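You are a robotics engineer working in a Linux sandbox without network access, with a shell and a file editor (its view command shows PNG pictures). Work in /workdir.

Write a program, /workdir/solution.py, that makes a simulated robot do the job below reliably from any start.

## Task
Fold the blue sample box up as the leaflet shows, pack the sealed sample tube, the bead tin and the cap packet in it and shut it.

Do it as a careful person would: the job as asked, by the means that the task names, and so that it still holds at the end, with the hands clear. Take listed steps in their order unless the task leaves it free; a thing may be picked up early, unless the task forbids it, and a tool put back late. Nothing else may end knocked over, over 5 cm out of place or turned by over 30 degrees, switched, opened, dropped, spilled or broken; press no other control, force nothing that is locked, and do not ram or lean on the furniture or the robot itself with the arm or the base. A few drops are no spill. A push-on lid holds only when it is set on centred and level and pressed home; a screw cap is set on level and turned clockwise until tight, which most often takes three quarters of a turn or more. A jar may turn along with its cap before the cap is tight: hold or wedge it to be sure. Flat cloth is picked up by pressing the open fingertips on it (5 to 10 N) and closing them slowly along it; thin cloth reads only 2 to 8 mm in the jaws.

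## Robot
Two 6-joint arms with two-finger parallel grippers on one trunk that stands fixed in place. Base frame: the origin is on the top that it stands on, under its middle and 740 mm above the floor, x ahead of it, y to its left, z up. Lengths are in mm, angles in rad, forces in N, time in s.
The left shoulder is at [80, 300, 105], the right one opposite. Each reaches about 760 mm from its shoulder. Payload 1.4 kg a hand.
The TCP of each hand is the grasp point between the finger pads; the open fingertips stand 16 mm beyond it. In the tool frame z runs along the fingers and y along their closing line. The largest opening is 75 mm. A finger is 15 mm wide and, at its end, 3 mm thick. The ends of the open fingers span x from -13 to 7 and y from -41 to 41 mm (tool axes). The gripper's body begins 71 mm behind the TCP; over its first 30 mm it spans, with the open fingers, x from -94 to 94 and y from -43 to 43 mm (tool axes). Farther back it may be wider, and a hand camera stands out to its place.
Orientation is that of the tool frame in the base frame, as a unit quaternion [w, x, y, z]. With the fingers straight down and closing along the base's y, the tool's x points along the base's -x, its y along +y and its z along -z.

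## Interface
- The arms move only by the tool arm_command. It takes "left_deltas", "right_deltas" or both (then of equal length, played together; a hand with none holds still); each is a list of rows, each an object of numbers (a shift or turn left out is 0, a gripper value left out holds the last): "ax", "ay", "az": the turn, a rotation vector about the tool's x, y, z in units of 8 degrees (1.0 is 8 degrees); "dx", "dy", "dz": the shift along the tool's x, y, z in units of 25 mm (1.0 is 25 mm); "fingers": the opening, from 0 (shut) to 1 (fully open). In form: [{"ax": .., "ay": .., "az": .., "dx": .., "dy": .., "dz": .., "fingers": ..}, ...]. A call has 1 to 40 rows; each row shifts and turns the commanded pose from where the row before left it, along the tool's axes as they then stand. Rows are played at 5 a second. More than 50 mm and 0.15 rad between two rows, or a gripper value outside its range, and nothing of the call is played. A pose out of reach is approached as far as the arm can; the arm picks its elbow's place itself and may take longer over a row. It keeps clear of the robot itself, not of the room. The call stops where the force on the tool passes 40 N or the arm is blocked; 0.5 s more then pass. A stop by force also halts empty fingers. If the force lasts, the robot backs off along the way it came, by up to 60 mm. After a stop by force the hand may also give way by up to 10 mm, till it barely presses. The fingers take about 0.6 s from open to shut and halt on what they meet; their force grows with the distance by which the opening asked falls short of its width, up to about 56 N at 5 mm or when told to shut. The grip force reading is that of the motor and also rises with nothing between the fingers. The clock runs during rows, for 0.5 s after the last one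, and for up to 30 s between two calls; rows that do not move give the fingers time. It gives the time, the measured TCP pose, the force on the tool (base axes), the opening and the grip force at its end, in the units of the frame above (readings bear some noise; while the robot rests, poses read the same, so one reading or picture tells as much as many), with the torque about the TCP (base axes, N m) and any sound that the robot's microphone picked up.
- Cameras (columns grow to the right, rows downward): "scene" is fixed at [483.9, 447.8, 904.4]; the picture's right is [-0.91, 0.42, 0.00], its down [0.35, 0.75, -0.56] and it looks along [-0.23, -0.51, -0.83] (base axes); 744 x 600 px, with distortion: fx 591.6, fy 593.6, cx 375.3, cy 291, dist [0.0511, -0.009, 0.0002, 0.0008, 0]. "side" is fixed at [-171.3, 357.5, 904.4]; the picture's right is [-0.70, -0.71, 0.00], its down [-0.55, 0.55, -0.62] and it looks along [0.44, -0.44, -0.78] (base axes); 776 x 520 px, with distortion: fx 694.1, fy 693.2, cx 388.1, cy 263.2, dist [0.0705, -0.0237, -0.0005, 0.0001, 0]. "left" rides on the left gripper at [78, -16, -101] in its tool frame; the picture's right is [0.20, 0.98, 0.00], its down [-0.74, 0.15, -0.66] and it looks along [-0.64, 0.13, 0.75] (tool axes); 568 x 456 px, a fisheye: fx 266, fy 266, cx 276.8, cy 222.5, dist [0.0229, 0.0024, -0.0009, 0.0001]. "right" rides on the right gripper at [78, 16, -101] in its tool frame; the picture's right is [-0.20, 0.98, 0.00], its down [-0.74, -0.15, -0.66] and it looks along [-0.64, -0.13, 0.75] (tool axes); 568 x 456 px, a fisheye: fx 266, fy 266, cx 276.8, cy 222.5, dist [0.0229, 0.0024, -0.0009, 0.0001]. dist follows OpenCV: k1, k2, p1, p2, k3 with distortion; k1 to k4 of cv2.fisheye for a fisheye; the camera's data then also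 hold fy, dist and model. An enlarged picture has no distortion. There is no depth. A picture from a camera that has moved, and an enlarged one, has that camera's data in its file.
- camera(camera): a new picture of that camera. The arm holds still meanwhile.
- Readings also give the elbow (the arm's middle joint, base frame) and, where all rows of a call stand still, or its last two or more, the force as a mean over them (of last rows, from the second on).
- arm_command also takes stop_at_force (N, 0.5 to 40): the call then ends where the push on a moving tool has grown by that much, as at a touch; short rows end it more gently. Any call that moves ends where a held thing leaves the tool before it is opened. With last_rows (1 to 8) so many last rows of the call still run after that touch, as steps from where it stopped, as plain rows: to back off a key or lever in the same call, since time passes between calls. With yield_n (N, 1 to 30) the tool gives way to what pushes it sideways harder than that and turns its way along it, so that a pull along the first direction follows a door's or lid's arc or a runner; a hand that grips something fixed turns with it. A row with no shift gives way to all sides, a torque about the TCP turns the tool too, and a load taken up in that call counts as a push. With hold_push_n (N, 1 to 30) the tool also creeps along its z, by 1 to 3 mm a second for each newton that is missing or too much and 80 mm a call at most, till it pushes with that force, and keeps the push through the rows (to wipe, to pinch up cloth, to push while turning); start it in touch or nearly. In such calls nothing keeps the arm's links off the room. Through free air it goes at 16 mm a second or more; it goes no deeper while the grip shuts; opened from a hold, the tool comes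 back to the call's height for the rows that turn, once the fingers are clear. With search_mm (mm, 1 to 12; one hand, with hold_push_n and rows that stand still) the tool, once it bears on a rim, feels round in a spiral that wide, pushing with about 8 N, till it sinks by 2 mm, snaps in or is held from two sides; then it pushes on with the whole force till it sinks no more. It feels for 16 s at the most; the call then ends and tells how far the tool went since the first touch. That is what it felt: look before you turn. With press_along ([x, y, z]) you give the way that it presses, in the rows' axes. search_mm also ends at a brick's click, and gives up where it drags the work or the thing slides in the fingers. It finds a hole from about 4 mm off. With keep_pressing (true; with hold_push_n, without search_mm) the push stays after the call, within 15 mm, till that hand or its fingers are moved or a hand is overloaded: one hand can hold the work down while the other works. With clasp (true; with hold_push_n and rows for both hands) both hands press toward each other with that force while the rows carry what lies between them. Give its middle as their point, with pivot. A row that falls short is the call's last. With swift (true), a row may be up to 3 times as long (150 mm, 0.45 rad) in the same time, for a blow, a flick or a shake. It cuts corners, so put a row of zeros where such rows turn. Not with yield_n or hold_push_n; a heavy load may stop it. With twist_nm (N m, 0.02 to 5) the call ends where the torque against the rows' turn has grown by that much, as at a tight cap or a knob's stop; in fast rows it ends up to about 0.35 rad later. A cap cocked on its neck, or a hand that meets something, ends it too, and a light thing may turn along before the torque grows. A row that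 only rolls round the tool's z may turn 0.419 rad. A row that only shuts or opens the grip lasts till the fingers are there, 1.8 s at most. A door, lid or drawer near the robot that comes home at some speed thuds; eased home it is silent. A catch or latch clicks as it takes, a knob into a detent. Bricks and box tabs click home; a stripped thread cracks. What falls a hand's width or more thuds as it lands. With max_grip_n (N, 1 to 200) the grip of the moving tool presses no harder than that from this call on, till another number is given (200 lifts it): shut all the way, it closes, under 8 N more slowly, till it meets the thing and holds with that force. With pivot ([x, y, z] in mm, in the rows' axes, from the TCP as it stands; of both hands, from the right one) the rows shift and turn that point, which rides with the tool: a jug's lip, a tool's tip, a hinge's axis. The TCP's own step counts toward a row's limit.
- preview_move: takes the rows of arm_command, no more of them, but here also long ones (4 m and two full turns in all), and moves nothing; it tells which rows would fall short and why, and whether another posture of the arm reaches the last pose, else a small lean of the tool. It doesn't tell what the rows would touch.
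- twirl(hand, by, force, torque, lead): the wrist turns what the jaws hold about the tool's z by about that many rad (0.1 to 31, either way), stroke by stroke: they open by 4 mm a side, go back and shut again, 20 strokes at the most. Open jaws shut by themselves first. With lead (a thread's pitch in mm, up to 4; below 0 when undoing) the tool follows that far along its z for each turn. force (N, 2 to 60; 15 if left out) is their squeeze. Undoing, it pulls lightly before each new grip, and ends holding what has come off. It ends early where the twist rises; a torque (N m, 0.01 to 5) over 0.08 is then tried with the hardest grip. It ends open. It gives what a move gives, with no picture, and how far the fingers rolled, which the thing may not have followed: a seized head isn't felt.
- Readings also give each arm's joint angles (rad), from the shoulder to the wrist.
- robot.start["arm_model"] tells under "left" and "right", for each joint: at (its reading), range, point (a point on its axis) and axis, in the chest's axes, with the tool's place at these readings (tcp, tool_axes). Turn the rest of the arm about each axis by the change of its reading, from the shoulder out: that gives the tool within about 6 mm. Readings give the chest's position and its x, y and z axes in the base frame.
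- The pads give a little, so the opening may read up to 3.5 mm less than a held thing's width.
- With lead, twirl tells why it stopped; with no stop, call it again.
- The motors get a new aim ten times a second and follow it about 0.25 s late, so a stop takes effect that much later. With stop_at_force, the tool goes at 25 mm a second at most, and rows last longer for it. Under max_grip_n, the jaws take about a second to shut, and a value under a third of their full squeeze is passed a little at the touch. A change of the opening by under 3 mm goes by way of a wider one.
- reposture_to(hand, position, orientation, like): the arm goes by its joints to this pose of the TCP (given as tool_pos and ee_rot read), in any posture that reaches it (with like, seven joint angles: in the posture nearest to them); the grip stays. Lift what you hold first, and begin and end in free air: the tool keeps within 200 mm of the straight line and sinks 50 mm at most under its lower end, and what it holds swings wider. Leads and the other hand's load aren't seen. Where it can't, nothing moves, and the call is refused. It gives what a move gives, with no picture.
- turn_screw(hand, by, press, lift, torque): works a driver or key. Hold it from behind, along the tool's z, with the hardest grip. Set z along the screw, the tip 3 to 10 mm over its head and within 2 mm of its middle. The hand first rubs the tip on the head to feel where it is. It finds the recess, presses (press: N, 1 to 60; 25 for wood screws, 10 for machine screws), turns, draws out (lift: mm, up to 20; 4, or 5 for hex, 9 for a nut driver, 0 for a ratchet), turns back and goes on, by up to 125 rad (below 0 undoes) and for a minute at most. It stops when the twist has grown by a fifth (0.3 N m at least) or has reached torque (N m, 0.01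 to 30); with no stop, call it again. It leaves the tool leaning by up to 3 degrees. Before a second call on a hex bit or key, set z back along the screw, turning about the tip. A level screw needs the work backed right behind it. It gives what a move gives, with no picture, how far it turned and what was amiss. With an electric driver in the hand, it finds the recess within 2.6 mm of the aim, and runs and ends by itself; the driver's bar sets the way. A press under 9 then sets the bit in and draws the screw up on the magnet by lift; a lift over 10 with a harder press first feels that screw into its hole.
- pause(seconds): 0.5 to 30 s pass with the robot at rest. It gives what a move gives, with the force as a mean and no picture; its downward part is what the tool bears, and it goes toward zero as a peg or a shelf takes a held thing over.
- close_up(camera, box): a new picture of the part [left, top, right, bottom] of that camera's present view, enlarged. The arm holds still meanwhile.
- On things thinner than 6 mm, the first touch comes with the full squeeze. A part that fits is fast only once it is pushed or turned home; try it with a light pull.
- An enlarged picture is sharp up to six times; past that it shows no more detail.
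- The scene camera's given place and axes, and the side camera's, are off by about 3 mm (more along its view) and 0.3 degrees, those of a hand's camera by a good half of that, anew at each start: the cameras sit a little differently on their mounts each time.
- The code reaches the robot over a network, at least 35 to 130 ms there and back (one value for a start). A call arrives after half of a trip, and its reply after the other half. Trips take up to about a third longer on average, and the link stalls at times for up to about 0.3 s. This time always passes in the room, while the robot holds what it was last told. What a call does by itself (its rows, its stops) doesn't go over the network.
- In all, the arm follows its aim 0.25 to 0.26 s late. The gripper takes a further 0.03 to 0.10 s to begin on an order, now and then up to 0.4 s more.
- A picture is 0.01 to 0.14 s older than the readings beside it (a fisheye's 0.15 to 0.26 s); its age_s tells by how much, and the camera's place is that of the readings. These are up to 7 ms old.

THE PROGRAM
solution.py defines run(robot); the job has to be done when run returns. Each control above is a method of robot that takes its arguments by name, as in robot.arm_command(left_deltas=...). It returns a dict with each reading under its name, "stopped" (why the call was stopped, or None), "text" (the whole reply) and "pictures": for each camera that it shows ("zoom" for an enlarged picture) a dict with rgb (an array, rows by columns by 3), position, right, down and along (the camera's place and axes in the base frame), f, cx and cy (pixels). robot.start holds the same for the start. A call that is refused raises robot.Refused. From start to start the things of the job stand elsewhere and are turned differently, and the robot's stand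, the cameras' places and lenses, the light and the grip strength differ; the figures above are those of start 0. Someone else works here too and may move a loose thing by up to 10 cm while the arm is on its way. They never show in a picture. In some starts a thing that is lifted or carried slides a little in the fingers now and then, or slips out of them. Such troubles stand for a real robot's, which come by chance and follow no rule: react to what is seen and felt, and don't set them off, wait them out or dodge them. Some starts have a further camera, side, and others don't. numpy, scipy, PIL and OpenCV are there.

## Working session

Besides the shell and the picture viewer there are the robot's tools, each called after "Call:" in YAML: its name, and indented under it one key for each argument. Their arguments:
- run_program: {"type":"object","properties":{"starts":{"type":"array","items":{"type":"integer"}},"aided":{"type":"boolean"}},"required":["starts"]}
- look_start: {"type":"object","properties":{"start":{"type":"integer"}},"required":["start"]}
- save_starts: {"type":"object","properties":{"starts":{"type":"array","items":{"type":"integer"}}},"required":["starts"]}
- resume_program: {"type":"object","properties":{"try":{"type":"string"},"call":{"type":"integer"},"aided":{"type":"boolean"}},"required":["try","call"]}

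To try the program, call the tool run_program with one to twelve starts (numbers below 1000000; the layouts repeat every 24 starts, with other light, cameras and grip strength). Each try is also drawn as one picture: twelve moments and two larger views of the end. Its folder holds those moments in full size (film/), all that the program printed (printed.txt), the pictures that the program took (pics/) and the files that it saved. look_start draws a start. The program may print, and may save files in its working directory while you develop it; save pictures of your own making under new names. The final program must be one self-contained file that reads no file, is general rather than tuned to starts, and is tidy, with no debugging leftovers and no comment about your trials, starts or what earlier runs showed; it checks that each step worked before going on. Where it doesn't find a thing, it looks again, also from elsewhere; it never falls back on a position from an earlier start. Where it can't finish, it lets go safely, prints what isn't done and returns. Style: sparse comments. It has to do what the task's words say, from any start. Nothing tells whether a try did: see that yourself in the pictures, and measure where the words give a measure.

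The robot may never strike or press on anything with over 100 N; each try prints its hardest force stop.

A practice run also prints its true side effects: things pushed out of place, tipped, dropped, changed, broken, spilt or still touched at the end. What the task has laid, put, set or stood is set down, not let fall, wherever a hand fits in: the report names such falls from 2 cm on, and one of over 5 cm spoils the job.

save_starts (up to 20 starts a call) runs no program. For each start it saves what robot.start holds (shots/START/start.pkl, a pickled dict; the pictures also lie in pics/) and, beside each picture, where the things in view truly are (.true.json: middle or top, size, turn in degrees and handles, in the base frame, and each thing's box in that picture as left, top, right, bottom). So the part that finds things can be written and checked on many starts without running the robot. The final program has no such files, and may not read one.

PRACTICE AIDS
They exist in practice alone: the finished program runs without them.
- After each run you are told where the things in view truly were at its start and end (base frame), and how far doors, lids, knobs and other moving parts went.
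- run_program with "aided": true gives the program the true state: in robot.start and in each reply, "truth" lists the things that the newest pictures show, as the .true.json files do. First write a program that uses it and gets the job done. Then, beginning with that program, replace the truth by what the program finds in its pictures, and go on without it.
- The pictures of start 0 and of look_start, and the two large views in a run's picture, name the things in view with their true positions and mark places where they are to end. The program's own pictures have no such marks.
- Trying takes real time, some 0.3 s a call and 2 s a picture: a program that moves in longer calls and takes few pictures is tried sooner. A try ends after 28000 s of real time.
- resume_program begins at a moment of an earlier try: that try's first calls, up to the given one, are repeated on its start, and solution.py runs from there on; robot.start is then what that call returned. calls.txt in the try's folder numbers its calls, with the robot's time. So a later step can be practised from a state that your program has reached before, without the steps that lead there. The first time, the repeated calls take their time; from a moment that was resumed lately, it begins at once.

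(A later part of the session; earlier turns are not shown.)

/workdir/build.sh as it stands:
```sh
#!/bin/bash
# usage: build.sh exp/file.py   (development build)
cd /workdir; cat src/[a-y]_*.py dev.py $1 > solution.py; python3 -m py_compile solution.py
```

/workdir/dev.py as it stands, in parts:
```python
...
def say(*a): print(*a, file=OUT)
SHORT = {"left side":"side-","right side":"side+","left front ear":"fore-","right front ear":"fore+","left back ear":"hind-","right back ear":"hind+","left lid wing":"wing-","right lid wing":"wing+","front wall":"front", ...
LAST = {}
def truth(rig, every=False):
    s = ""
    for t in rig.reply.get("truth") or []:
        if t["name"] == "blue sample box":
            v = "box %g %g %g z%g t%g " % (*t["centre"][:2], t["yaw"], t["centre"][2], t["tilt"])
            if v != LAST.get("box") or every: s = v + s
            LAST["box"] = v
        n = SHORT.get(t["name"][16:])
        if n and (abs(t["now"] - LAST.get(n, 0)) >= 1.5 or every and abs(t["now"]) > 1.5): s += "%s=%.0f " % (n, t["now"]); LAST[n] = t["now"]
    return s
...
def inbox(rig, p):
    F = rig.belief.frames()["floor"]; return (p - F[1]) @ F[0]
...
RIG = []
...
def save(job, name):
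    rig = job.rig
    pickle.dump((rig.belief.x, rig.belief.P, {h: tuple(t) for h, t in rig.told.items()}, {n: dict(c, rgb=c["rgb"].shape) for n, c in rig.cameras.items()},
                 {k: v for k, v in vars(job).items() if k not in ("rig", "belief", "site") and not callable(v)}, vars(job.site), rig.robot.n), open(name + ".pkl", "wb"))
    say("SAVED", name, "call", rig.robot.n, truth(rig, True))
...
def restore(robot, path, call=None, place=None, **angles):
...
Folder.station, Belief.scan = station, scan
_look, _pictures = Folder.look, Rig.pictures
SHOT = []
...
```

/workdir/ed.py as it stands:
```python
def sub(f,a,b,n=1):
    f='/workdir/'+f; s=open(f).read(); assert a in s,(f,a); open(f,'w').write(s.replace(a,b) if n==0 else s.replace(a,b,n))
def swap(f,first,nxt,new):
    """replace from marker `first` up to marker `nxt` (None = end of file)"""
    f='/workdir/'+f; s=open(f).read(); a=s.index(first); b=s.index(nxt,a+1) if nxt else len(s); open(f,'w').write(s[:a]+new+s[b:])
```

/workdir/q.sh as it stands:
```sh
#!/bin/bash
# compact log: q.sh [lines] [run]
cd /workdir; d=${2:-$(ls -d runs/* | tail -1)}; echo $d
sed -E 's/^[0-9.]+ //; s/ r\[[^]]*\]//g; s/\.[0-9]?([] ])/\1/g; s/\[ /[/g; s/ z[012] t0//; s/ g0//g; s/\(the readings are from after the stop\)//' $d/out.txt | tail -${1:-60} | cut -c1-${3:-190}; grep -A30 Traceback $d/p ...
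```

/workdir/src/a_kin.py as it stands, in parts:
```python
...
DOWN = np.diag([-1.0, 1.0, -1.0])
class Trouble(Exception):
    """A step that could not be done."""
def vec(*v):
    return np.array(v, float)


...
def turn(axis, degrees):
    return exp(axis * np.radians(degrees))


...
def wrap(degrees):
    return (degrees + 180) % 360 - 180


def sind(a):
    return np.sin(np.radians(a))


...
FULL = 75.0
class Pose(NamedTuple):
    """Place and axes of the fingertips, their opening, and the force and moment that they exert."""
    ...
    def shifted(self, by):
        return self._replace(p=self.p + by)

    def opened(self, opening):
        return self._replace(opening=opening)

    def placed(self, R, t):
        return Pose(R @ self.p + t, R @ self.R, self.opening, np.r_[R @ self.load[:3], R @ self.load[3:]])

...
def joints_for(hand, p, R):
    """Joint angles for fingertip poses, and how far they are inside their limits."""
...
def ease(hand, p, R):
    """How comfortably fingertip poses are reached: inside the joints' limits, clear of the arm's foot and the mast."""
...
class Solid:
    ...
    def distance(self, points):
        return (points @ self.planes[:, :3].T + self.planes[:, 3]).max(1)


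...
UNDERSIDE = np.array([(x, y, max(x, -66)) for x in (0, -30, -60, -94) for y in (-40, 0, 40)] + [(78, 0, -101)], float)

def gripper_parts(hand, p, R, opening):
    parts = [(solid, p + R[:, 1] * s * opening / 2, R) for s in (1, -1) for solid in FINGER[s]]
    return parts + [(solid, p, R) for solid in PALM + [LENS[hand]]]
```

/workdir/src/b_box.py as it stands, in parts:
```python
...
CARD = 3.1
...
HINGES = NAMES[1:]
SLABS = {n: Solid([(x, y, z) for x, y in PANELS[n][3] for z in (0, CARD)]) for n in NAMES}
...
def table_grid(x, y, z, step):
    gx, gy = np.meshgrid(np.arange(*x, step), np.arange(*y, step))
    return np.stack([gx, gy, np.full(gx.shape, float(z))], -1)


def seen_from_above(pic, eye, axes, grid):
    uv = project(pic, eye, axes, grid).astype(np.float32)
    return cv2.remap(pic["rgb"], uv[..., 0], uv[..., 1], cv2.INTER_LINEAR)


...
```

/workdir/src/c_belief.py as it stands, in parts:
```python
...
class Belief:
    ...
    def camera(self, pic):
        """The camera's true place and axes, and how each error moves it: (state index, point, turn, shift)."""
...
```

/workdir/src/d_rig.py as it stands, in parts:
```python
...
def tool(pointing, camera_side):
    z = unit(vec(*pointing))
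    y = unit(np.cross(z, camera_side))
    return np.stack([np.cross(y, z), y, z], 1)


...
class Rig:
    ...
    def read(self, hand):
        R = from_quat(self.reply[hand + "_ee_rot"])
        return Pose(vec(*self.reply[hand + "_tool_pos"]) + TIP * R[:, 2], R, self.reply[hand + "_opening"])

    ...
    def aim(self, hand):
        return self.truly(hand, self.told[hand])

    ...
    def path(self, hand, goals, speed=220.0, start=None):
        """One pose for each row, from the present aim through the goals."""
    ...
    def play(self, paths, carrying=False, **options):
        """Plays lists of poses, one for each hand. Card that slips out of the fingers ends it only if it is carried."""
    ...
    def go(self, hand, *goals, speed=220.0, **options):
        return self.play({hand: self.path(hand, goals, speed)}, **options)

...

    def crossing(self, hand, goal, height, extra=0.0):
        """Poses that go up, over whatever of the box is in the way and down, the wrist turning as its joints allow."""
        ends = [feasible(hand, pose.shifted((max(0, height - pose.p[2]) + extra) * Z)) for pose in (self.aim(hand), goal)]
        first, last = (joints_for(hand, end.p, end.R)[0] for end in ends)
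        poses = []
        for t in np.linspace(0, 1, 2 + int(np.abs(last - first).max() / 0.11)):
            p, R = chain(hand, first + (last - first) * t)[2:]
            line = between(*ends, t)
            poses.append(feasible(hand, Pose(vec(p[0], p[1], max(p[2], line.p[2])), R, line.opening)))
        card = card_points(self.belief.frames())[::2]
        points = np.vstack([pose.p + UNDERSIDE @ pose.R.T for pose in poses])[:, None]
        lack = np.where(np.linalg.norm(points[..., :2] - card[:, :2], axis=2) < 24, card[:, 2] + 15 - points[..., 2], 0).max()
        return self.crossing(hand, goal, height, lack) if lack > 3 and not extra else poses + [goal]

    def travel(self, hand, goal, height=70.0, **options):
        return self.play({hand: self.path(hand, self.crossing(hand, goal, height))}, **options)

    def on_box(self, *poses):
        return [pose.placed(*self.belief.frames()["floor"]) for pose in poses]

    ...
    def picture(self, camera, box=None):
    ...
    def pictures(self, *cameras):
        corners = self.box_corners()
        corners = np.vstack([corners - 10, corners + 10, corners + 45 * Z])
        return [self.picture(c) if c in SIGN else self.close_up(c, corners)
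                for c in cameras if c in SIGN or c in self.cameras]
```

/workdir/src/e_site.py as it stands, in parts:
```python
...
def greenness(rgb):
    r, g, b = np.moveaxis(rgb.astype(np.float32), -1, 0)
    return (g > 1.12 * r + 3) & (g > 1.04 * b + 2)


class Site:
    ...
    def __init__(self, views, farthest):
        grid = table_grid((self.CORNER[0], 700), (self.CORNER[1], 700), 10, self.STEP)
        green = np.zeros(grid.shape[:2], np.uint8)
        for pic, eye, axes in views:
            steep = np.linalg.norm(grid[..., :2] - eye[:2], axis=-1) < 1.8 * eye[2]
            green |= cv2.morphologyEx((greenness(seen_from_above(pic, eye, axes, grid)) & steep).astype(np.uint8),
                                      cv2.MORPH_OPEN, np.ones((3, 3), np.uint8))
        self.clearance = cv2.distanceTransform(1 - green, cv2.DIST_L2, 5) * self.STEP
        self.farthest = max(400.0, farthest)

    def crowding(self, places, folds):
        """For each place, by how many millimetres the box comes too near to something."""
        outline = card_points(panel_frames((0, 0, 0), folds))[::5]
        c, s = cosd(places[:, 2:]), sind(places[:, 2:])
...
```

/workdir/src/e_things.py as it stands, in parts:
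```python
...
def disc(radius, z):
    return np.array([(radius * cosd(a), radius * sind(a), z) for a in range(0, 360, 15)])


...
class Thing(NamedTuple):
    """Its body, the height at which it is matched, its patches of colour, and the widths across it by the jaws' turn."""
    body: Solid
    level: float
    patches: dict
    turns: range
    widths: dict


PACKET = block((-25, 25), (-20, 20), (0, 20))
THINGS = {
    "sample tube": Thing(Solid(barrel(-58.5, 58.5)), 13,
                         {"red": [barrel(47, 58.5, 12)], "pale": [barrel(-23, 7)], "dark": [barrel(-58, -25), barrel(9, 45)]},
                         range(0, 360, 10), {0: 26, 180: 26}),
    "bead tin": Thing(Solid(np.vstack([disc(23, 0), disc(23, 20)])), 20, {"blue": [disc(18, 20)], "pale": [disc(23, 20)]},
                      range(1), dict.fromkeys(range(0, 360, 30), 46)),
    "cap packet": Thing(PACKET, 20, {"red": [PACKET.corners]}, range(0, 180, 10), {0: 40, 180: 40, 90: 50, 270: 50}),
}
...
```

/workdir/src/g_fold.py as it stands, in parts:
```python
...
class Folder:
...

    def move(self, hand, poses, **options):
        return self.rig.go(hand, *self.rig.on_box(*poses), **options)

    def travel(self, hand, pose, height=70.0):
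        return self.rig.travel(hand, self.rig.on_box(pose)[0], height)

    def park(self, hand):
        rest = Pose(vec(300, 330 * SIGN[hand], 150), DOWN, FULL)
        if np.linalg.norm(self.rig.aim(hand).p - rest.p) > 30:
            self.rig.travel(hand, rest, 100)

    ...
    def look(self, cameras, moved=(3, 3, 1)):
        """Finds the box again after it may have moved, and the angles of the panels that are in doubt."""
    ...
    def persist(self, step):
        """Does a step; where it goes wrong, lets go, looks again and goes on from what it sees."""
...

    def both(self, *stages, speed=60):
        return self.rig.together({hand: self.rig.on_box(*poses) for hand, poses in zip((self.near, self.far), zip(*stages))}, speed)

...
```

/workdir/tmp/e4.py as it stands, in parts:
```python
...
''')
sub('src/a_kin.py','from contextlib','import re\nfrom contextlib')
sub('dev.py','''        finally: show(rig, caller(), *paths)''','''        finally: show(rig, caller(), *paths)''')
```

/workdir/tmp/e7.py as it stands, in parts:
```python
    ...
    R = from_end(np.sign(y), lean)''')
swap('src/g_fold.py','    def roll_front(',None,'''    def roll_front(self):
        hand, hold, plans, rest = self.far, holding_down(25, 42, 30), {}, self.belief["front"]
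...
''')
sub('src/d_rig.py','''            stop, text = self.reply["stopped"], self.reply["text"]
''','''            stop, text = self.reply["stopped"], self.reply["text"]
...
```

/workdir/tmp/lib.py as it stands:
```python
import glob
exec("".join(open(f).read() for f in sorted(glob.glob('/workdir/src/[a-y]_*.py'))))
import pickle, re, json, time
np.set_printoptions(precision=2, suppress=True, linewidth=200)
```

View /workdir/start0/pics/000_scene.png

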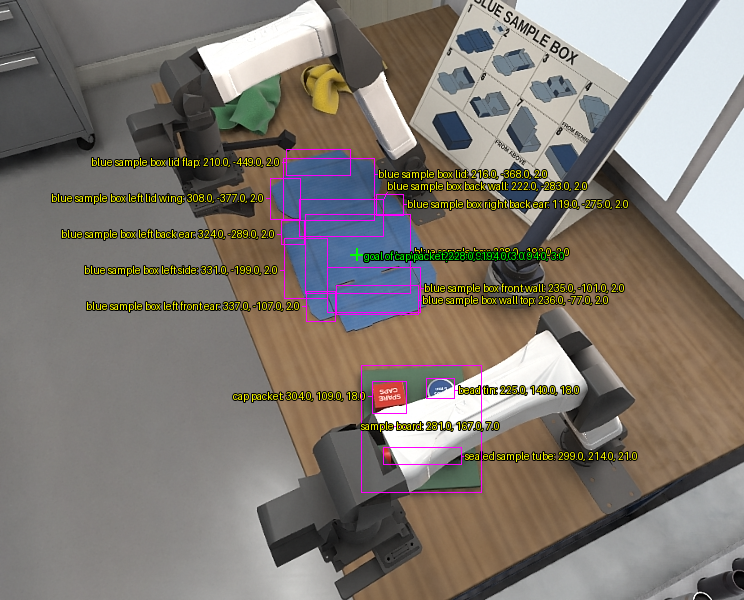

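```bash
cd /workdir && cat > /tmp/e1.py <<'E'
from ed import *
sub('src/a_kin.py','''def gripper_parts(''','''def gripper_points(pose):
    """Points on the fingers, the palm and the camera."""
    points = [(x, s * (pose.opening / 2 + y), -h) for s in (1, -1) for h in range(0, 67, 6)
              for x in np.linspace(-5 - h, 6, 2 + h // 9) for y in (0, np.interp(h, (0, 26, 50, 66), (2, 7.5, 19, 27)))]
    points += [(x, y, -h) for x in (-94, -60, -25, 6) for y in (-47, 0, 47) for h in (80, 103)]
    return np.array(points + [(94, -32, -101), (94, 32, -101)]) @ pose.R.T + pose.p


def gripper_parts(''')
sub('src/d_rig.py','def crossing(self, hand, goal, height, extra=0.0):','def crossing(self, hand, goal, height, body, extra=0.0):')
sub('src/d_rig.py','pose.p + UNDERSIDE @ pose.R.T','pose.p + body @ pose.R.T')
sub('src/d_rig.py','self.crossing(hand, goal, height, lack)','self.crossing(hand, goal, height, body, lack)')
sub('src/d_rig.py','''    def travel(self, hand, goal, height=70.0, **options):
        return self.play({hand: self.path(hand, self.crossing(hand, goal, height))}, **options)''','''    def travel(self, hand, goal, height=70.0, load=None):
        """Crosses to the goal; a load is given by its corners in the tool's axes."""
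        body = UNDERSIDE if load is None else np.vstack([UNDERSIDE, load])
        return self.go(hand, *self.crossing(hand, goal, height, body), speed=220 if load is None else 150, carrying=load is not None)''')
sub('src/g_fold.py','rest = Pose(vec(300, 330 * SIGN[hand], 150), DOWN, FULL)','rest = Pose(vec(255, 415 * SIGN[hand], 170), turn(Z, 30 * SIGN[hand]) @ DOWN, FULL)')
sub('src/e_site.py','''        self.farthest = max(400.0, farthest)
''','''        self.farthest = max(400.0, farthest)
        _, _, stats, middles = cv2.connectedComponentsWithStats(cv2.morphologyEx(green, cv2.MORPH_CLOSE, np.ones((7, 7), np.uint8)))
        patches = self.CORNER + self.STEP * middles[1:][stats[1:, cv2.CC_STAT_AREA] > 300]
        self.green = sorted(patches, key=lambda p: np.linalg.norm(p - (240, 0)))
''')
sub('src/e_things.py','''and the widths across it by the jaws' turn."""''','''its widths by the jaws' turn,
    and its place in the box."""''')
sub('src/e_things.py','''    widths: dict
''','''    widths: dict
    berth: tuple
''')
sub('src/e_things.py','{0: 26, 180: 26}),','{0: 26, 180: 26}, (0, 29)),')
sub('src/e_things.py','dict.fromkeys(range(0, 360, 30), 46)),','dict.fromkeys(range(0, 360, 30), 46), (-31, -16)),')
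sub('src/e_things.py','{0: 40, 180: 40, 90: 50, 270: 50}),','{0: 40, 180: 40, 90: 50, 270: 50}, (33, -16)),')
s=open('src/g_fold.py').read()
i=s.index('    def both(self')
tail=s[i:]; open('src/g_fold.py','w').write(s[:i].rstrip()+'\n')
open('src/h_pack.py','w').write('''

# ---------------------------------------------------------------- packing and shutting

BOARD = 8.0
SURE = 0.6


class Job(Folder):
    """Packs the folded box and shuts it."""

    def __init__(self, robot):
        super().__init__(robot)
        self.lying = {}

    def support(self, view, at):
        """The height of what a thing at this place lies on."""
        R, t = self.belief.frames()["floor"]
        if (np.abs((at - t) @ R)[:2] < (81, 69)).all():
            return CARD
        around = greenness(seen_from_above(*view, table_grid(*[(c - 42, c + 42) for c in at[:2]], BOARD, 3)))
        return BOARD * (around.mean() > 0.25)

    def sight(self, name, pic, around, span):
        """Notes where the thing lies if the picture shows it."""
        view = self.belief.view(pic)
        _, at, _ = find_thing(name, view, around, span)
        score, at, yaw = find_thing(name, view, vec(*at[:2], self.support(view, at)), 12)
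        if score > SURE:
            self.lying[name] = turn(Z, yaw), at
        return score > SURE

    def overlook(self, at):
        """A hand's picture of a place on the table."""
        views = [(hand, Pose(vec(*at[:2], 125) + ahead * side, tool(-Z, side) @ turn(Y, lean), FULL), abs(lean))
                 for hand in SIGN for side in disc(1, 0)[::2] for ahead, lean in ((20, 0), (90, -25), (-60, 25))]
        hand, pose, _ = max(views, key=lambda v: min(self.rig.ease(v[0], v[1].p, v[1].R), 0.3) + 0.1 * (v[0] == self.far)
                            + min(self.room(v[1]), 25) / 50 - v[2] / 200 - np.linalg.norm(v[1].R - self.rig.aim(v[0]).R) / 50)
        self.park(self.other(hand))
        self.rig.travel(hand, pose)
        return self.rig.picture(hand)

    def locate(self, name):
        """Looks where the thing was last seen, then over whatever is green, then all over the table."""
        places = [self.lying.pop(name)[1]] if name in self.lying else []
        places += [vec(*p, BOARD) for p in self.site.green[:2]] + [vec(*self.belief["place"][:2], CARD)]
        for at in places + [vec(x, y, 0) for y in (0, 180, -180, 360, -360) for x in (330, 170)]:
            try:
                pic = self.overlook(at)
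            except Trouble:
                continue
            for other in THINGS.keys() - self.lying.keys() - {name}:
                self.sight(other, pic, at, 120)
            if self.sight(name, pic, at, 130):
                return
        raise Trouble(f"the {name} is not to be seen")

    def inside(self, name):
        R, t = self.lying[name]
        floor, middle = self.belief.frames()["floor"]
        corners = (THINGS[name].body.corners @ R.T + t - middle) @ floor
        return (np.abs(corners[:, :2] - (0, 5)) < (73, 59)).all()

    def room(self, pose, apart=None):
        """How far the hand stays from the card and from the things."""
        points, frames = gripper_points(pose), self.belief.frames()
        solids = [(SLABS[n], *frames[n]) for n in HINGES] + [(THINGS[n].body, *self.lying[n]) for n in self.lying if n != apart]
        return min(solid.distance((points - t) @ R).min() for solid, R, t in solids)

    def ways(self, name):
        """Ways to take the thing up and set it into the box: merit, hand, grip in the thing's frame, and its berth."""
        thing = THINGS[name]
        for angle, width in thing.widths.items():
            for lean in (0, 18, -18, 32):
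                grip = Pose(vec(0, 0, 2.5 + 6 * abs(sind(lean))), turn(Z, angle) @ DOWN @ turn(Y, lean), width)
                take = grip.placed(*self.lying[name])
                free = self.room(take.opened(min(FULL, width + 28)), name)
                for facing in (0, 180) if name == "sample tube" else (90, 270):
                    berth = turn(Z, facing - angle), vec(*thing.berth, CARD - 1.5)
                    put = self.rig.on_box(grip.placed(*berth))[0]
                    room = min(free, self.room(put.opened(width + 10), name), 5)
                    for hand in SIGN:
                        margin = min(self.rig.ease(hand, pose.p + lift * Z, pose.R) for pose in (take, put) for lift in (0, 65))
                        merit = min(margin, 0.25) + 4 * min(margin - 0.05, 0) + room / 25 - abs(lean) / 300 - width / 500
                        yield merit, hand, grip, berth

    def transfer(self, name):
        rig, (_, hand, grip, berth) = self.rig, max(self.ways(name), key=lambda way: way[0])
        wide = grip.opened(min(FULL, grip.opening + 28))
        self.park(self.other(hand))
        for _ in range(4):
            R, at = self.lying[name]
            rig.travel(hand, grip.placed(R, at + 50 * Z).opened(FULL), 60)
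            if not self.sight(name, rig.picture(hand), at, 25):
                raise Trouble(f"the {name} has moved")
            # a thing that looks the same both ways round keeps the turn that the grip was chosen for
            if np.trace(R.T @ self.lying[name][0]) < 1:
                self.lying[name] = turn(Z, 180) @ self.lying[name][0], self.lying[name][1]
            if np.linalg.norm(self.lying[name][1] - at) < 14:
                break
        R, at = self.lying[name]
        rig.go(hand, wide.placed(R, at + 32 * Z), wide.placed(R, at), wide.placed(R, at), speed=80)
        shut = grip.opened(0)
        rig.go(hand, *[shut.placed(R, at)] * 6, max_grip_n=14)
        try:
            self.check_hold(hand, name, grip)
            rig.go(hand, shut.placed(R, at + 20 * Z), speed=60, carrying=True)
            self.set_down(hand, name, grip, berth)
        finally:
            loose = rig.aim(hand).opened(grip.opening + 10)
            if loose.p[2] < 30 or rig.read(hand).opening < 10:
                rig.go(hand, loose, loose, loose, loose.shifted(30 * Z), loose.shifted(65 * Z), speed=100, max_grip_n=200)

    def check_hold(self, hand, name, grip):
        if not -6 < self.rig.read(hand).opening - grip.opening < 5:
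            raise Trouble(f"the {name} is not in the fingers")

    def set_down(self, hand, name, grip, berth):
        rig, put = self.rig, grip.placed(*berth).opened(0)
        rig.travel(hand, rig.on_box(put.shifted(60 * Z))[0], 64, (THINGS[name].body.corners - grip.p) @ grip.R)
        self.lying[name] = self.lying[name][0], vec(*rig.aim(hand).p[:2], CARD)
        self.look((hand, "scene"))
        self.check_hold(hand, name, grip)
        self.move(hand, [put.shifted(50 * Z), put.shifted(8 * Z)], speed=100, carrying=True)
        self.move(hand, [put, put], speed=40, carrying=True)

    def pack_one(self, name):
        for _ in range(5):
            self.locate(name)
            if self.inside(name):
                return
            self.transfer(name)
        raise Trouble(f"the {name} does not stay in the box")

    def pack(self):
        for name in THINGS:
            self.persist(lambda: self.pack_one(name))

'''+tail)
sub('src/g_fold.py','''    def move(self, hand''','''    def other(self, hand):
        return self.far if hand == self.near else self.near

    def move(self, hand''')
sub('dev.py','''_look, _pictures =''','''_find = find_thing
FULLN = {"sample tube": "sealed sample tube"}
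def find_thing(name, view, around, span):
    r = _find(name, view, around, span)
    T = [t for t in RIG[0].reply.get("truth") or [] if t["name"] == FULLN.get(name, name)]
    if span == 12: say("   find", name, "%.2f" % r[0], r[1], r[2], "true", [(t["centre"], t["yaw"]) for t in T])
    return r
_look, _pictures =''')
E
python3 /tmp/e1.py; cat > exp/p1.py <<'E'
def run(robot):
    job = restore(robot, "059_start13/raise_back", hindP=93, hindM=94, back=41, lid=24)
    job.site.green = [vec(182, 106)]
    job.look((job.far, "scene", "side"))
    for name in THINGS:
        job.pack_one(name)
    save(job, "pack")
    job.rig.pictures("scene", "left", "right")
E
./build.sh exp/p1.py
```

```text
(no output)
```

Call:
resume_program:
  try: "059_start13"
  call: 363
  aided: true

```text
start 13: the program crashed; ended at 670 s after 8 calls; force stops 0; side effects: none; picture: runs/062_start13/film.png
truly, at the start (base frame, mm): blue sample box middle [197.0, -170.0, 2.0], turned 104.0 degrees; sealed sample tube middle [194.0, 58.0, 21.0], turned -166.0 degrees; blue sample box inside top [195.0, -171.0, 3.0], turned 104.0 degrees; bead tin middle [213.0, 160.0, 18.0], turned -166.0 degrees; cap packet middle [131.0, 140.0, 18.0], turned -162.0 degrees; blue sample box left front ear middle [312.0, -248.0, 2.0], turned to -0.0 degrees (shut 90.0, open 0.0); blue sample box inner wall middle [333.0, -137.0, 2.0], turned to 0.0 degrees (shut 90.0, open 0.0); blue sample box left side middle [222.0, -270.0, 2.0], turned to 0.0 degrees (shut 90.0, open 0.0); blue sample box wall top middle [309.0, -142.0, 2.0], turned to -0.0 degrees (shut 90.0, open 0.0); blue sample box front wall middle [285.0, -148.0, 2.0], turned to -0.0 degrees (shut 90.0, open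 0.0); blue sample box left back ear middle [134.0, -292.0, 2.0], turned to 0.0 degrees (shut 90.0, open 0.0); blue sample box right front ear middle [262.0, -48.0, 2.0], turned to -0.0 degrees (shut 90.0, open 0.0); sample board middle [182.0, 106.0, 7.0], turned -166.0 degrees; blue sample box back wall middle [109.0, -192.0, 2.0], turned to -0.0 degrees (shut 90.0, open 0.0); blue sample box right side middle [172.0, -70.0, 2.0], turned to 0.0 degrees (shut 90.0, open 0.0); green wiping cloth middle [242.0, -618.0, 19.0], its own corners [[267.0, -687.0, 1.0], [330.0, -607.0, 19.0], [292.0, -580.0, 19.0], [179.0, -700.0, 1.0]], 28% lying open
truly, at the end (base frame, mm): blue sample box middle [312.0, -103.0, 2.0], turned -180.0 degrees; sealed sample tube middle [194.0, 58.0, 21.0], turned -166.0 degrees; blue sample box inside top [312.0, -104.0, 3.0], turned -180.0 degrees; bead tin middle [213.0, 160.0, 18.0], turned -166.0 degrees; cap packet middle [131.0, 140.0, 18.0], turned -162.0 degrees; blue sample box lid flap middle [312.0, -248.0, 161.0], turned to 55.0 degrees (shut 90.0, open 0.0); blue sample box right lid wing middle [234.0, -217.0, 97.0], turned to 87.5 degrees (shut 90.0, open 0.0); blue sample box lid middle [312.0, -231.0, 88.0], turned to 24.3 degrees (shut 90.0, open 0.0); short black tube middle [111.0, 580.0, 63.0], turned 90.0 degrees; blue sample box left lid wing middle [390.0, -217.0, 97.0], turned to 87.3 degrees (shut 90.0, open 0.0); green wiping cloth middle [242.0, -618.0, 19.0], its own corners [[267.0, -687.0, 1.0], [330.0, -607.0, 19.0], [292.0, -580.0, 19.0], [179.0, -700.0, 1.0]], 28% lying open; blue sample box back wall middle [312.0, -188.0, 16.0], turned to 41.2 degrees (shut 90.0, open 0.0); blue sample box right back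 ear middle [254.0, -167.0, 23.0], turned to 92.6 degrees (shut 90.0, open 0.0); blue sample box left back ear middle [369.0, -166.0, 23.0], turned to 94.0 degrees (shut 90.0, open 0.0); short black tube middle [-5.0, 580.0, 63.0], turned 90.0 degrees; blue sample box right side middle [230.0, -103.0, 23.0], turned to 89.4 degrees (shut 90.0, open 0.0)
truly, parts that move: blue sample box left front ear turns from 90 (shut) to 0 (open) degrees: -0 at the start, -0 to 89.5 on the way, 89.5 at the end; blue sample box inner wall turns from 90 (shut) to 0 (open) degrees: 0 at the start, 0 to 94.6 on the way, 94.6 at the end; blue sample box left side turns from 90 (shut) to 0 (open) degrees: 0 at the start, 0 to 88.8 on the way, 88.8 at the end; blue sample box wall top turns from 90 (shut) to 0 (open) degrees: -0 at the start, -0 to 84.4 on the way, 84.4 at the end; blue sample box front wall turns from 90 (shut) to 0 (open) degrees: -0 at the start, -0 to 89.3 on the way, 89.3 at the end; blue sample box left back ear turns from 90 (shut) to 0 (open) degrees: 0 at the start, 0 to 94 on the way, 94 at the end; blue sample box right front ear turns from 90 (shut) to 0 (open) degrees: -0 at the start, -0 to 89.5 on the way, 89.5 at the end; blue sample box back wall turns from 90 (shut) to 0 (open) degrees: -0 at the start, -0 to 41.2 on the way, 41.2 at the end
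Traceback (most recent call last):
  File "solution.py", line 1785, in run
    job.pack_one(name)
    ~~~~~~~~~~~~^^^^^^
  File "solution.py", line 1617, in pack_one
    self.transfer(name)
    ~~~~~~~~~~~~~^^^^^^
  File "solution.py", line 1575, in transfer
    self.park(self.other(hand))
    ~~~~~~~~~^^^^^^^^^^^^^^^^^^
  File "solution.py", line 1131, in park
    self.rig.travel(hand, rest, 100)
    ~~~~~~~~~~~~~~~^^^^^^^^^^^^^^^^^
  File "solution.py", line 1777, in travel
    try: return _travel(rig, *a, **k)
                ~~~~~~~^^^^^^^^^^^^^^
  File "solution.py", line 743, in travel
    return self.go(hand, *self.crossing(hand, goal, height, body), speed=220 if load is None else 150, carrying=load is not None)
           ~~~~~~~^^^^^^^^^^^^^^^^^^^^^^^^^^^^^^^^^^^^^^^^^^^^^^^^^^^^^^^^^^^^^^^^^^^^^^^^^^^^^^^^^^^^^^^^^^^^^^^^^^^^^^^^^^^^^^^
  File "solution.py", line 715, in go
    return self.play({hand: self.path(hand, goals, speed)}, **options)
           ~~~~~~~~~^^^^^^^^^^^^^^^^^^^^^^^^^^^^^^^^^^^^^^^^^^^^^^^^^^
  File "solution.py", line 1696, in play
    try: _play(rig, {h: p[first:first + k] or p[-1:] for h, p in paths.items()}, **o)
         ~~~~~^^^^^^^^^^^^^^^^^^^^^^^^^^^^^^^^^^^^^^^^^^^^^^^^^^^^^^^^^^^^^^^^^^^^^^^
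  File "solution.py", line 702, in play
    raise Trouble(stop or "a pose was out of reach")
<run_path>.Trouble: a pose was out of reach
```

```bash
cd /workdir && ./q.sh 80 "" 170
```

```text
runs/062_start13
   seen ['left', 'scene', 'side'] [388 287] [314 -104   180]  0.2s
#368 park:1131 |r [62 310 168 ] d[1 -0 -2 ] F[1 0 -1] o74 hind-=94 back=41  
#369 overlook:1525 |l [131 -230 123] d[0 0 -1] F[0 1 1] o74 wing-=87  
   find cap packet 0.91 [132 139   8] 20 true [([131.0, 140.0, 18], -162.0)]
   find bead tin 0.94 [213 159   8] 0 true [([213.0, 160.0, 18], -166.0)]
   find sample tube 0.80 [195  56   8] 192 true [([194.0, 58.0, 21], -166.0)]
#371 park:1131 |l [56 -520 168] d[0 0 0] F[0 0 0] o74  ['left hand out of reach, approached as far as the arm can: row 32 (row 32: joint 4 at its end (1 is at the shoulde
    raise Trouble(stop or "a pose was out of reach")
20:35:20
```

```bash
cd /workdir && cat > /tmp/t.py <<'E'
exec(open('/workdir/tmp/lib.py').read())
for p in [(255,415,170),(300,330,150),(290,420,150),(280,440,150),(270,440,140),(300,430,160)]:
    for lean in (0,15):
        R=turn(Z,30)@DOWN@turn(Y,lean)
        print(p,lean,joints_for('left',vec(*p),R)[0],'%.2f'%ease('left',vec(*p),R))
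E
python3 /tmp/t.py; grep -n "out of reach" runs/062_start13/out.txt | cut -c1-400; tail -3 runs/062_start13/calls.txt | cut -c1-300
```

```text
(255, 415, 170) 0 [ 0.53  0.02  1.56  1.56 -0.    0.01] -0.02
(255, 415, 170) 15 [ 0.53  0.26  1.37  1.78 -0.    0.01] -0.24
(300, 330, 150) 0 [ 0.18  0.05  1.61  1.48 -0.   -0.34] 0.06
(300, 330, 150) 15 [ 0.23  0.28  1.42  1.69  0.07 -0.28] -0.16
(290, 420, 150) 0 [ 0.49  0.13  1.52  1.49 -0.   -0.04] 0.05
(290, 420, 150) 15 [ 0.49  0.38  1.28  1.74  0.01 -0.03] -0.20
(280, 440, 150) 0 [ 0.56  0.14  1.52  1.49 -0.    0.04] 0.05
(280, 440, 150) 15 [ 0.56  0.39  1.28  1.74 -0.01  0.03] -0.20
(270, 440, 140) 0 [ 0.58  0.1   1.6   1.44 -0.    0.05] 0.09
(270, 440, 140) 15 [ 0.57  0.35  1.37  1.68 -0.01  0.05] -0.15
(300, 430, 160) 0 [ 0.5   0.19  1.41  1.54 -0.   -0.02] -0.00
(300, 430, 160) 15 [ 0.5   0.45  1.14  1.81  0.01 -0.02] -0.27
7:670.4 #371 park:1131 |l [ 56.5 -520.5 168.6] d[0. 0. 0.] r[0. 0. 0.] F[0 0 0] o74.9 g0  ['left hand out of reach, approached as far as the arm can: row 32 (row 32: joint 4 at its end (1 is at the shoulder); short by 1.0 mm and 0.07 rad)']
369 662.9 s arm_command
370 663.0 s camera
371 670.4 s arm_command
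```

```bash
cd /workdir && python3 - <<'E'
from ed import *
sub('src/g_fold.py','rest = Pose(vec(255, 415 * SIGN[hand], 170), turn(Z, 30 * SIGN[hand]) @ DOWN, FULL)','rest = Pose(vec(305, 425 * SIGN[hand], 160), turn(Z, 27 * SIGN[hand]) @ DOWN @ turn(Y, -15), FULL)')
exec(open('/workdir/tmp/lib.py').read())
R=turn(Z,27)@DOWN@turn(Y,-15); p=vec(305,425,160)
print(joints_for('left',p,R)[0],ease('left',p,R))
E
./build.sh exp/p1.py
```

```text
[ 0.47 -0.06  1.67  1.27  0.    0.  ] 0.26588722563082023
```

Call:
resume_program:
  try: "059_start13"
  call: 363
  aided: true

```text
start 13: the program crashed; ended at 705 s after 26 calls; force stops 0; side effects: none; picture: runs/063_start13/film.png
truly, at the start (base frame, mm): blue sample box middle [197.0, -170.0, 2.0], turned 104.0 degrees; sealed sample tube middle [194.0, 58.0, 21.0], turned -166.0 degrees; blue sample box inside top [195.0, -171.0, 3.0], turned 104.0 degrees; bead tin middle [213.0, 160.0, 18.0], turned -166.0 degrees; cap packet middle [131.0, 140.0, 18.0], turned -162.0 degrees; blue sample box left front ear middle [312.0, -248.0, 2.0], turned to -0.0 degrees (shut 90.0, open 0.0); blue sample box inner wall middle [333.0, -137.0, 2.0], turned to 0.0 degrees (shut 90.0, open 0.0); blue sample box left side middle [222.0, -270.0, 2.0], turned to 0.0 degrees (shut 90.0, open 0.0); blue sample box wall top middle [309.0, -142.0, 2.0], turned to -0.0 degrees (shut 90.0, open 0.0); blue sample box front wall middle [285.0, -148.0, 2.0], turned to -0.0 degrees (shut 90.0, open 0.0); blue sample box left back ear middle [134.0, -292.0, 2.0], turned to 0.0 degrees (shut 90.0, open 0.0); blue sample box right front ear middle [262.0, -48.0, 2.0], turned to -0.0 degrees (shut 90.0, open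 0.0); sample board middle [182.0, 106.0, 7.0], turned -166.0 degrees; blue sample box back wall middle [109.0, -192.0, 2.0], turned to -0.0 degrees (shut 90.0, open 0.0); blue sample box right side middle [172.0, -70.0, 2.0], turned to 0.0 degrees (shut 90.0, open 0.0); green wiping cloth middle [242.0, -618.0, 19.0], its own corners [[267.0, -687.0, 1.0], [330.0, -607.0, 19.0], [292.0, -580.0, 19.0], [179.0, -700.0, 1.0]], 28% lying open
truly, at the end (base frame, mm): blue sample box middle [312.0, -103.0, 2.0], turned -180.0 degrees; sealed sample tube middle [310.0, -122.0, 16.0], turned 180.0 degrees; blue sample box inside top [312.0, -104.0, 3.0], turned -180.0 degrees; bead tin middle [213.0, 160.0, 18.0], turned -166.0 degrees; cap packet middle [131.0, 141.0, 18.0], turned -162.0 degrees; sample board middle [182.0, 107.0, 7.0], turned -166.0 degrees; blue sample box lid flap middle [312.0, -248.0, 161.0], turned to 55.0 degrees (shut 90.0, open 0.0); blue sample box lid middle [312.0, -231.0, 88.0], turned to 24.3 degrees (shut 90.0, open 0.0); blue sample box wall top middle [311.0, -36.0, 45.0], turned to 84.5 degrees (shut 90.0, open 0.0); blue sample box right lid wing middle [234.0, -217.0, 97.0], turned to 87.5 degrees (shut 90.0, open 0.0); blue sample box front wall middle [311.0, -33.0, 23.0], turned to 89.3 degrees (shut 90.0, open 0.0); blue sample box inner wall middle [311.0, -40.0, 24.0], turned to 94.6 degrees (shut 90.0, open 0.0); blue sample box left lid wing middle [390.0, -217.0, 97.0], turned to 87.3 degrees (shut 90.0, open 0.0); green wiping cloth middle [242.0, -618.0, 19.0], its own corners [[267.0, -687.0, 1.0], [330.0, -607.0, 19.0], [292.0, -580.0, 19.0], [179.0, -700.0, 1.0]], 28% lying open; blue sample box right side middle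 [230.0, -103.0, 23.0], turned to 89.4 degrees (shut 90.0, open 0.0); blue sample box back wall middle [312.0, -188.0, 16.0], turned to 41.2 degrees (shut 90.0, open 0.0)
truly, parts that move: blue sample box left front ear turns from 90 (shut) to 0 (open) degrees: -0 at the start, -0 to 89.5 on the way, 89.5 at the end; blue sample box inner wall turns from 90 (shut) to 0 (open) degrees: 0 at the start, 0 to 94.6 on the way, 94.6 at the end; blue sample box left side turns from 90 (shut) to 0 (open) degrees: 0 at the start, 0 to 88.8 on the way, 88.8 at the end; blue sample box wall top turns from 90 (shut) to 0 (open) degrees: -0 at the start, -0 to 84.5 on the way, 84.5 at the end; blue sample box front wall turns from 90 (shut) to 0 (open) degrees: -0 at the start, -0 to 89.3 on the way, 89.3 at the end; blue sample box left back ear turns from 90 (shut) to 0 (open) degrees: 0 at the start, 0 to 94 on the way, 94 at the end; blue sample box right front ear turns from 90 (shut) to 0 (open) degrees: -0 at the start, -0 to 89.5 on the way, 89.5 at the end; blue sample box back wall turns from 90 (shut) to 0 (open) degrees: -0 at the start, -0 to 41.2 on the way, 41.2 at the end
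Traceback (most recent call last):
  File "solution.py", line 1785, in run
    job.pack_one(name)
    ~~~~~~~~~~~~^^^^^^
  File "solution.py", line 1617, in pack_one
    self.transfer(name)
    ~~~~~~~~~~~~~^^^^^^
  File "solution.py", line 1580, in transfer
    raise Trouble(f"the {name} has moved")
<run_path>.Trouble: the bead tin has moved
```

```bash
cd /workdir && ./q.sh 80 "" 170
```

```text
runs/063_start13
   seen ['left', 'scene', 'side'] [388 287] [314 -104   180]  0.2s
#368 park:1131 |r [13 320 158] d[2 0 -1] F[1 0 -1] o74 hind-=94 back=41  
#369 overlook:1525 |l [131 -230 123] d[0 0 -1] F[0 1 1] o74 wing-=87  
   find cap packet 0.92 [132 138   8] 18 true [([131.0, 140.0, 18], -162.0)]
   find bead tin 0.93 [213 158   8] 0 true [([213.0, 160.0, 18], -166.0)]
   find sample tube 0.81 [195  56   8] 192 true [([194.0, 58.0, 21], -166.0)]
#371 park:1131 |l [7 -528 159] d[0 0 -0] F[0 -1 0] o74  
#372 transfer:1578 |r [117 -161 62] d[-0 -0 1] F[0 1 0] o74  
   find sample tube 0.77 [200  58   8] 194 true [([194.0, 58.0, 21], -166.0)]
#374 transfer:1587 |r [112 -164 10] d[-0 -2 0] F[0 1 1] o54  
#375 transfer:1589 |r [112 -162 10] d[-1 0 -0] F[0 0 1] o25 g10  
#376 transfer:1592 |r [111 -163 27] d[-1 -1 -3] F[-1 1 -2] o25 g10  
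#377 set_down:1605 |r [-1 29 62] d[-1 0 -1] F[-1 0 -1] o25 g10  
   seen ['right', 'scene'] [379 218] [314 -103  180]  0.1s
#380 set_down:1609 |r [-0 29 11] d[-0 0 -0] F[1 1 -1] o25 g10  
#381 set_down:1610 |r [-1 29 4] d[-1 0 0] F[0 0 -1] o25 g10  
#382 transfer:1597 |r [-0 29 69] d[-0 0 0] F[1 0 0] o35  
#383 park:1131 |r [12 321 160] d[1 0 0] F[0 1 1] o74  
#384 overlook:1525 |l [47 -48 125] d[3 -0 0] F[0 -1 0] o74  
   find sample tube 0.75 [316 -124     3] 180 true [([310.0, -122.0, 16], 180.0)]
#386 overlook:1525 |l [110 -278 125] d[0 1 0] F[-1 1 0] o74  
   find bead tin 0.87 [213 161   8] 0 true [([213.0, 160.0, 18], -166.0)]
#388 transfer:1578 |l [100 -267 61] d[0 -2 -0] F[0 1 0] o74  
   find bead tin 0.49 [213 161   8] 0 true [([213.0, 160.0, 18], -166.0)]
<run_path>.Trouble: the bead tin has moved
20:38:38
```

```bash
cd /workdir && ls runs/063_start13/pics; python3 - <<'E'
import cv2,glob,numpy as np
fs=sorted(glob.glob('/workdir/runs/063_start13/pics/*_left.png')+glob.glob('/workdir/runs/063_start13/pics/*_right.png'))
print(fs)
ims=[cv2.imread(f) for f in fs[-6:]]
im=np.vstack([np.hstack(ims[:3]),np.hstack(ims[3:6])]); cv2.imwrite('/workdir/tmp/v.png',cv2.resize(im,None,fx=0.8,fy=0.8,interpolation=cv2.INTER_AREA))
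E
```

```text
425_zoom.json
425_zoom.png
427_left.json
427_left.png
428_zoom.json
428_zoom.png
429_zoom.json
429_zoom.png
432_left.json
432_left.png
435_right.json
435_right.png
440_right.json
440_right.png
441_zoom.json
441_zoom.png
448_left.json
448_left.png
450_left.json
450_left.png
452_left.json
452_left.png
['/workdir/runs/063_start13/pics/427_left.png', '/workdir/runs/063_start13/pics/432_left.png', '/workdir/runs/063_start13/pics/435_right.png', '/workdir/runs/063_start13/pics/440_right.png', '/workdir/runs/063_start13/pics/448_left.png', '/workdir/runs/063_start13/pics/450_left.png', '/workdir/runs/063_start13/pics/452_left.png']
```

View /workdir/tmp/v.png

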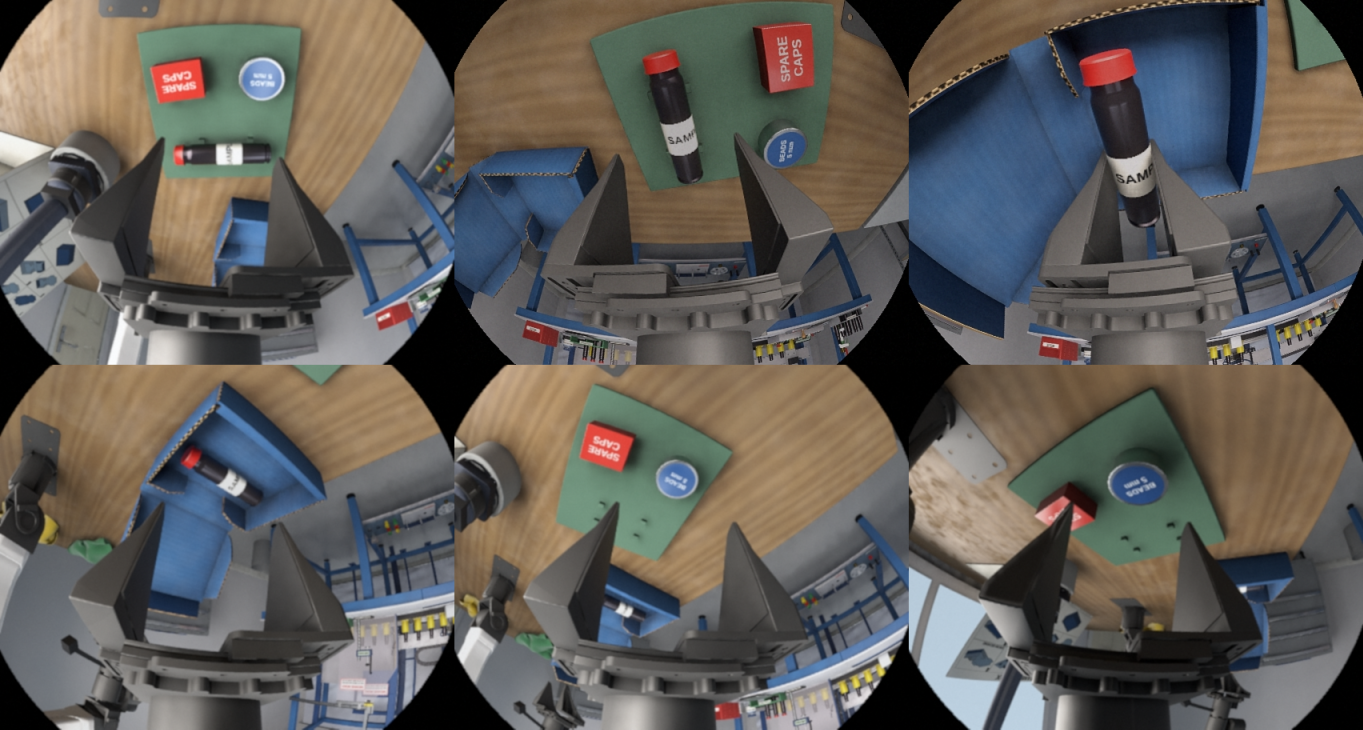

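```bash
cd /workdir && python3 - <<'E'
from ed import *
sub('src/h_pack.py','SURE = 0.6','SURE = 0.4')
sub('src/e_things.py','(0, 29)),','(0, 31)),'); sub('src/e_things.py','(-31, -16)),','(-31, -21)),'); sub('src/e_things.py','(33, -16)),','(33, -21)),')
sub('src/h_pack.py','''    def ways(self, name):''','''    def berth(self, name):
        """The place in the box that is nearest to the thing's own and free of what is packed."""
        thing, (floor, middle) = THINGS[name], self.belief.frames()["floor"]
        half = vec(58, 13) if name == "sample tube" else vec(24, 24)
        places = table_grid((half[0] - 66, 67 - half[0]), (half[1] - 52, 57 - half[1]), CARD - 1.5, 2).reshape(-1, 3)
        outline = table_grid((-1, 1.1), (-1, 1.1), 8, 0.2).reshape(-1, 3) * (*half, 1)
        points = (places[:, None] + outline).reshape(-1, 3) @ floor.T + middle
        gaps = [THINGS[n].body.distance((points - t) @ R).reshape(len(places), -1).min(1) for n, (R, t) in self.lying.items() if n != name]
        merits = 4 * np.min([*gaps, np.full(len(places), 6)], axis=0) - np.linalg.norm(places[:, :2] - thing.berth, axis=1) / 3
        return places[merits.argmax()]

    def ways(self, name):''')
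sub('src/h_pack.py','''        thing = THINGS[name]
        for angle, width in thing.widths.items():''','''        place = self.berth(name)
        for angle, width in THINGS[name].widths.items():''')
sub('src/h_pack.py','berth = turn(Z, facing - angle), vec(*thing.berth, CARD - 1.5)','berth = turn(Z, facing - angle), place')
sub('dev.py','''        n = SHORT.get(t["name"][16:])
''','''        if t["name"] in ("sealed sample tube", "bead tin", "cap packet"):
            v = "%s %s %g t%g " % (t["name"].split()[-1], inbox(rig, vec(*t["centre"])).round(), round(wrap(t["yaw"] - rig.belief["place"][2])), t["tilt"])
            k = (*t["centre"], t["yaw"])
            if np.abs(np.subtract(k, LAST.setdefault(t["name"], k))).max() > 1.5: s += v; LAST[t["name"]] = k
        n = SHORT.get(t["name"][16:])
''')
sub('dev.py','''    T = [t for t''','''    if span > 12: pickle.dump((name, ({k: v for k, v in view[0].items() if k not in ("blue", "grippers")}, *view[1:]), around, span, RIG[0].reply.get("truth")), open("find%03d_%s.pkl" % (RIG[0].robot.n, name[-3:]), "wb"))
    T = [t for t''')
E
./build.sh exp/p1.py
```

```text
(no output)
```

Call:
resume_program:
  try: "059_start13"
  call: 363
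  aided: true

```text
start 13: the program ran to its end; ended at 748 s after 55 calls; force stops 0; side effects: none; picture: runs/064_start13/film.png
truly, at the start (base frame, mm): blue sample box middle [197.0, -170.0, 2.0], turned 104.0 degrees; sealed sample tube middle [194.0, 58.0, 21.0], turned -166.0 degrees; blue sample box inside top [195.0, -171.0, 3.0], turned 104.0 degrees; bead tin middle [213.0, 160.0, 18.0], turned -166.0 degrees; cap packet middle [131.0, 140.0, 18.0], turned -162.0 degrees; blue sample box left front ear middle [312.0, -248.0, 2.0], turned to -0.0 degrees (shut 90.0, open 0.0); blue sample box inner wall middle [333.0, -137.0, 2.0], turned to 0.0 degrees (shut 90.0, open 0.0); blue sample box left side middle [222.0, -270.0, 2.0], turned to 0.0 degrees (shut 90.0, open 0.0); blue sample box wall top middle [309.0, -142.0, 2.0], turned to -0.0 degrees (shut 90.0, open 0.0); blue sample box front wall middle [285.0, -148.0, 2.0], turned to -0.0 degrees (shut 90.0, open 0.0); blue sample box left back ear middle [134.0, -292.0, 2.0], turned to 0.0 degrees (shut 90.0, open 0.0); blue sample box right front ear middle [262.0, -48.0, 2.0], turned to -0.0 degrees (shut 90.0, open 0.0); sample board middle [182.0, 106.0, 7.0], turned -166.0 degrees; blue sample box back wall middle [109.0, -192.0, 2.0], turned to -0.0 degrees (shut 90.0, open 0.0); blue sample box right side middle [172.0, -70.0, 2.0], turned to 0.0 degrees (shut 90.0, open 0.0); green wiping cloth middle [242.0, -618.0, 19.0], its own corners [[267.0, -687.0, 1.0], [330.0, -607.0, 19.0], [292.0, -580.0, 19.0], [179.0, -700.0, 1.0]], 28% lying open
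truly, at the end (base frame, mm): blue sample box middle [312.0, -103.0, 2.0], turned -180.0 degrees; sealed sample tube middle [310.0, -134.0, 16.0], turned 180.0 degrees; blue sample box inside top [312.0, -104.0, 3.0], turned -180.0 degrees; bead tin middle [339.0, -81.0, 13.0], turned -135.0 degrees; cap packet middle [276.0, -79.0, 13.0], turned -92.0 degrees; blue sample box wall top middle [311.0, -36.0, 45.0], turned to 84.5 degrees (shut 90.0, open 0.0); blue sample box front wall middle [311.0, -33.0, 23.0], turned to 89.3 degrees (shut 90.0, open 0.0); blue sample box inner wall middle [311.0, -40.0, 24.0], turned to 94.5 degrees (shut 90.0, open 0.0); blue sample box right side middle [230.0, -103.0, 23.0], turned to 89.4 degrees (shut 90.0, open 0.0); blue sample box lid flap middle [312.0, -249.0, 161.0], turned to 55.0 degrees (shut 90.0, open 0.0); sample board middle [182.0, 107.0, 7.0], turned -166.0 degrees; blue sample box left side middle [393.0, -102.0, 23.0], turned to 88.8 degrees (shut 90.0, open 0.0); blue sample box lid middle [312.0, -231.0, 88.0], turned to 24.3 degrees (shut 90.0, open 0.0); blue sample box right back ear middle [254.0, -167.0, 23.0], turned to 92.6 degrees (shut 90.0, open 0.0); blue sample box right lid wing middle [234.0, -217.0, 97.0], turned to 87.5 degrees (shut 90.0, open 0.0); blue sample box left back ear middle [369.0, -166.0, 23.0], turned to 94.0 degrees (shut 90.0, open 0.0)
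truly, parts that move: blue sample box left front ear turns from 90 (shut) to 0 (open) degrees: -0 at the start, -0 to 89.5 on the way, 89.5 at the end; blue sample box inner wall turns from 90 (shut) to 0 (open) degrees: 0 at the start, 0 to 94.6 on the way, 94.5 at the end; blue sample box left side turns from 90 (shut) to 0 (open) degrees: 0 at the start, 0 to 88.8 on the way, 88.8 at the end; blue sample box wall top turns from 90 (shut) to 0 (open) degrees: -0 at the start, -0 to 84.5 on the way, 84.5 at the end; blue sample box front wall turns from 90 (shut) to 0 (open) degrees: -0 at the start, -0 to 89.3 on the way, 89.3 at the end; blue sample box left back ear turns from 90 (shut) to 0 (open) degrees: 0 at the start, 0 to 94 on the way, 94 at the end; blue sample box right front ear turns from 90 (shut) to 0 (open) degrees: -0 at the start, -0 to 89.5 on the way, 89.5 at the end; blue sample box back wall turns from 90 (shut) to 0 (open) degrees: -0 at the start, -0 to 41.2 on the way, 41.2 at the end
```

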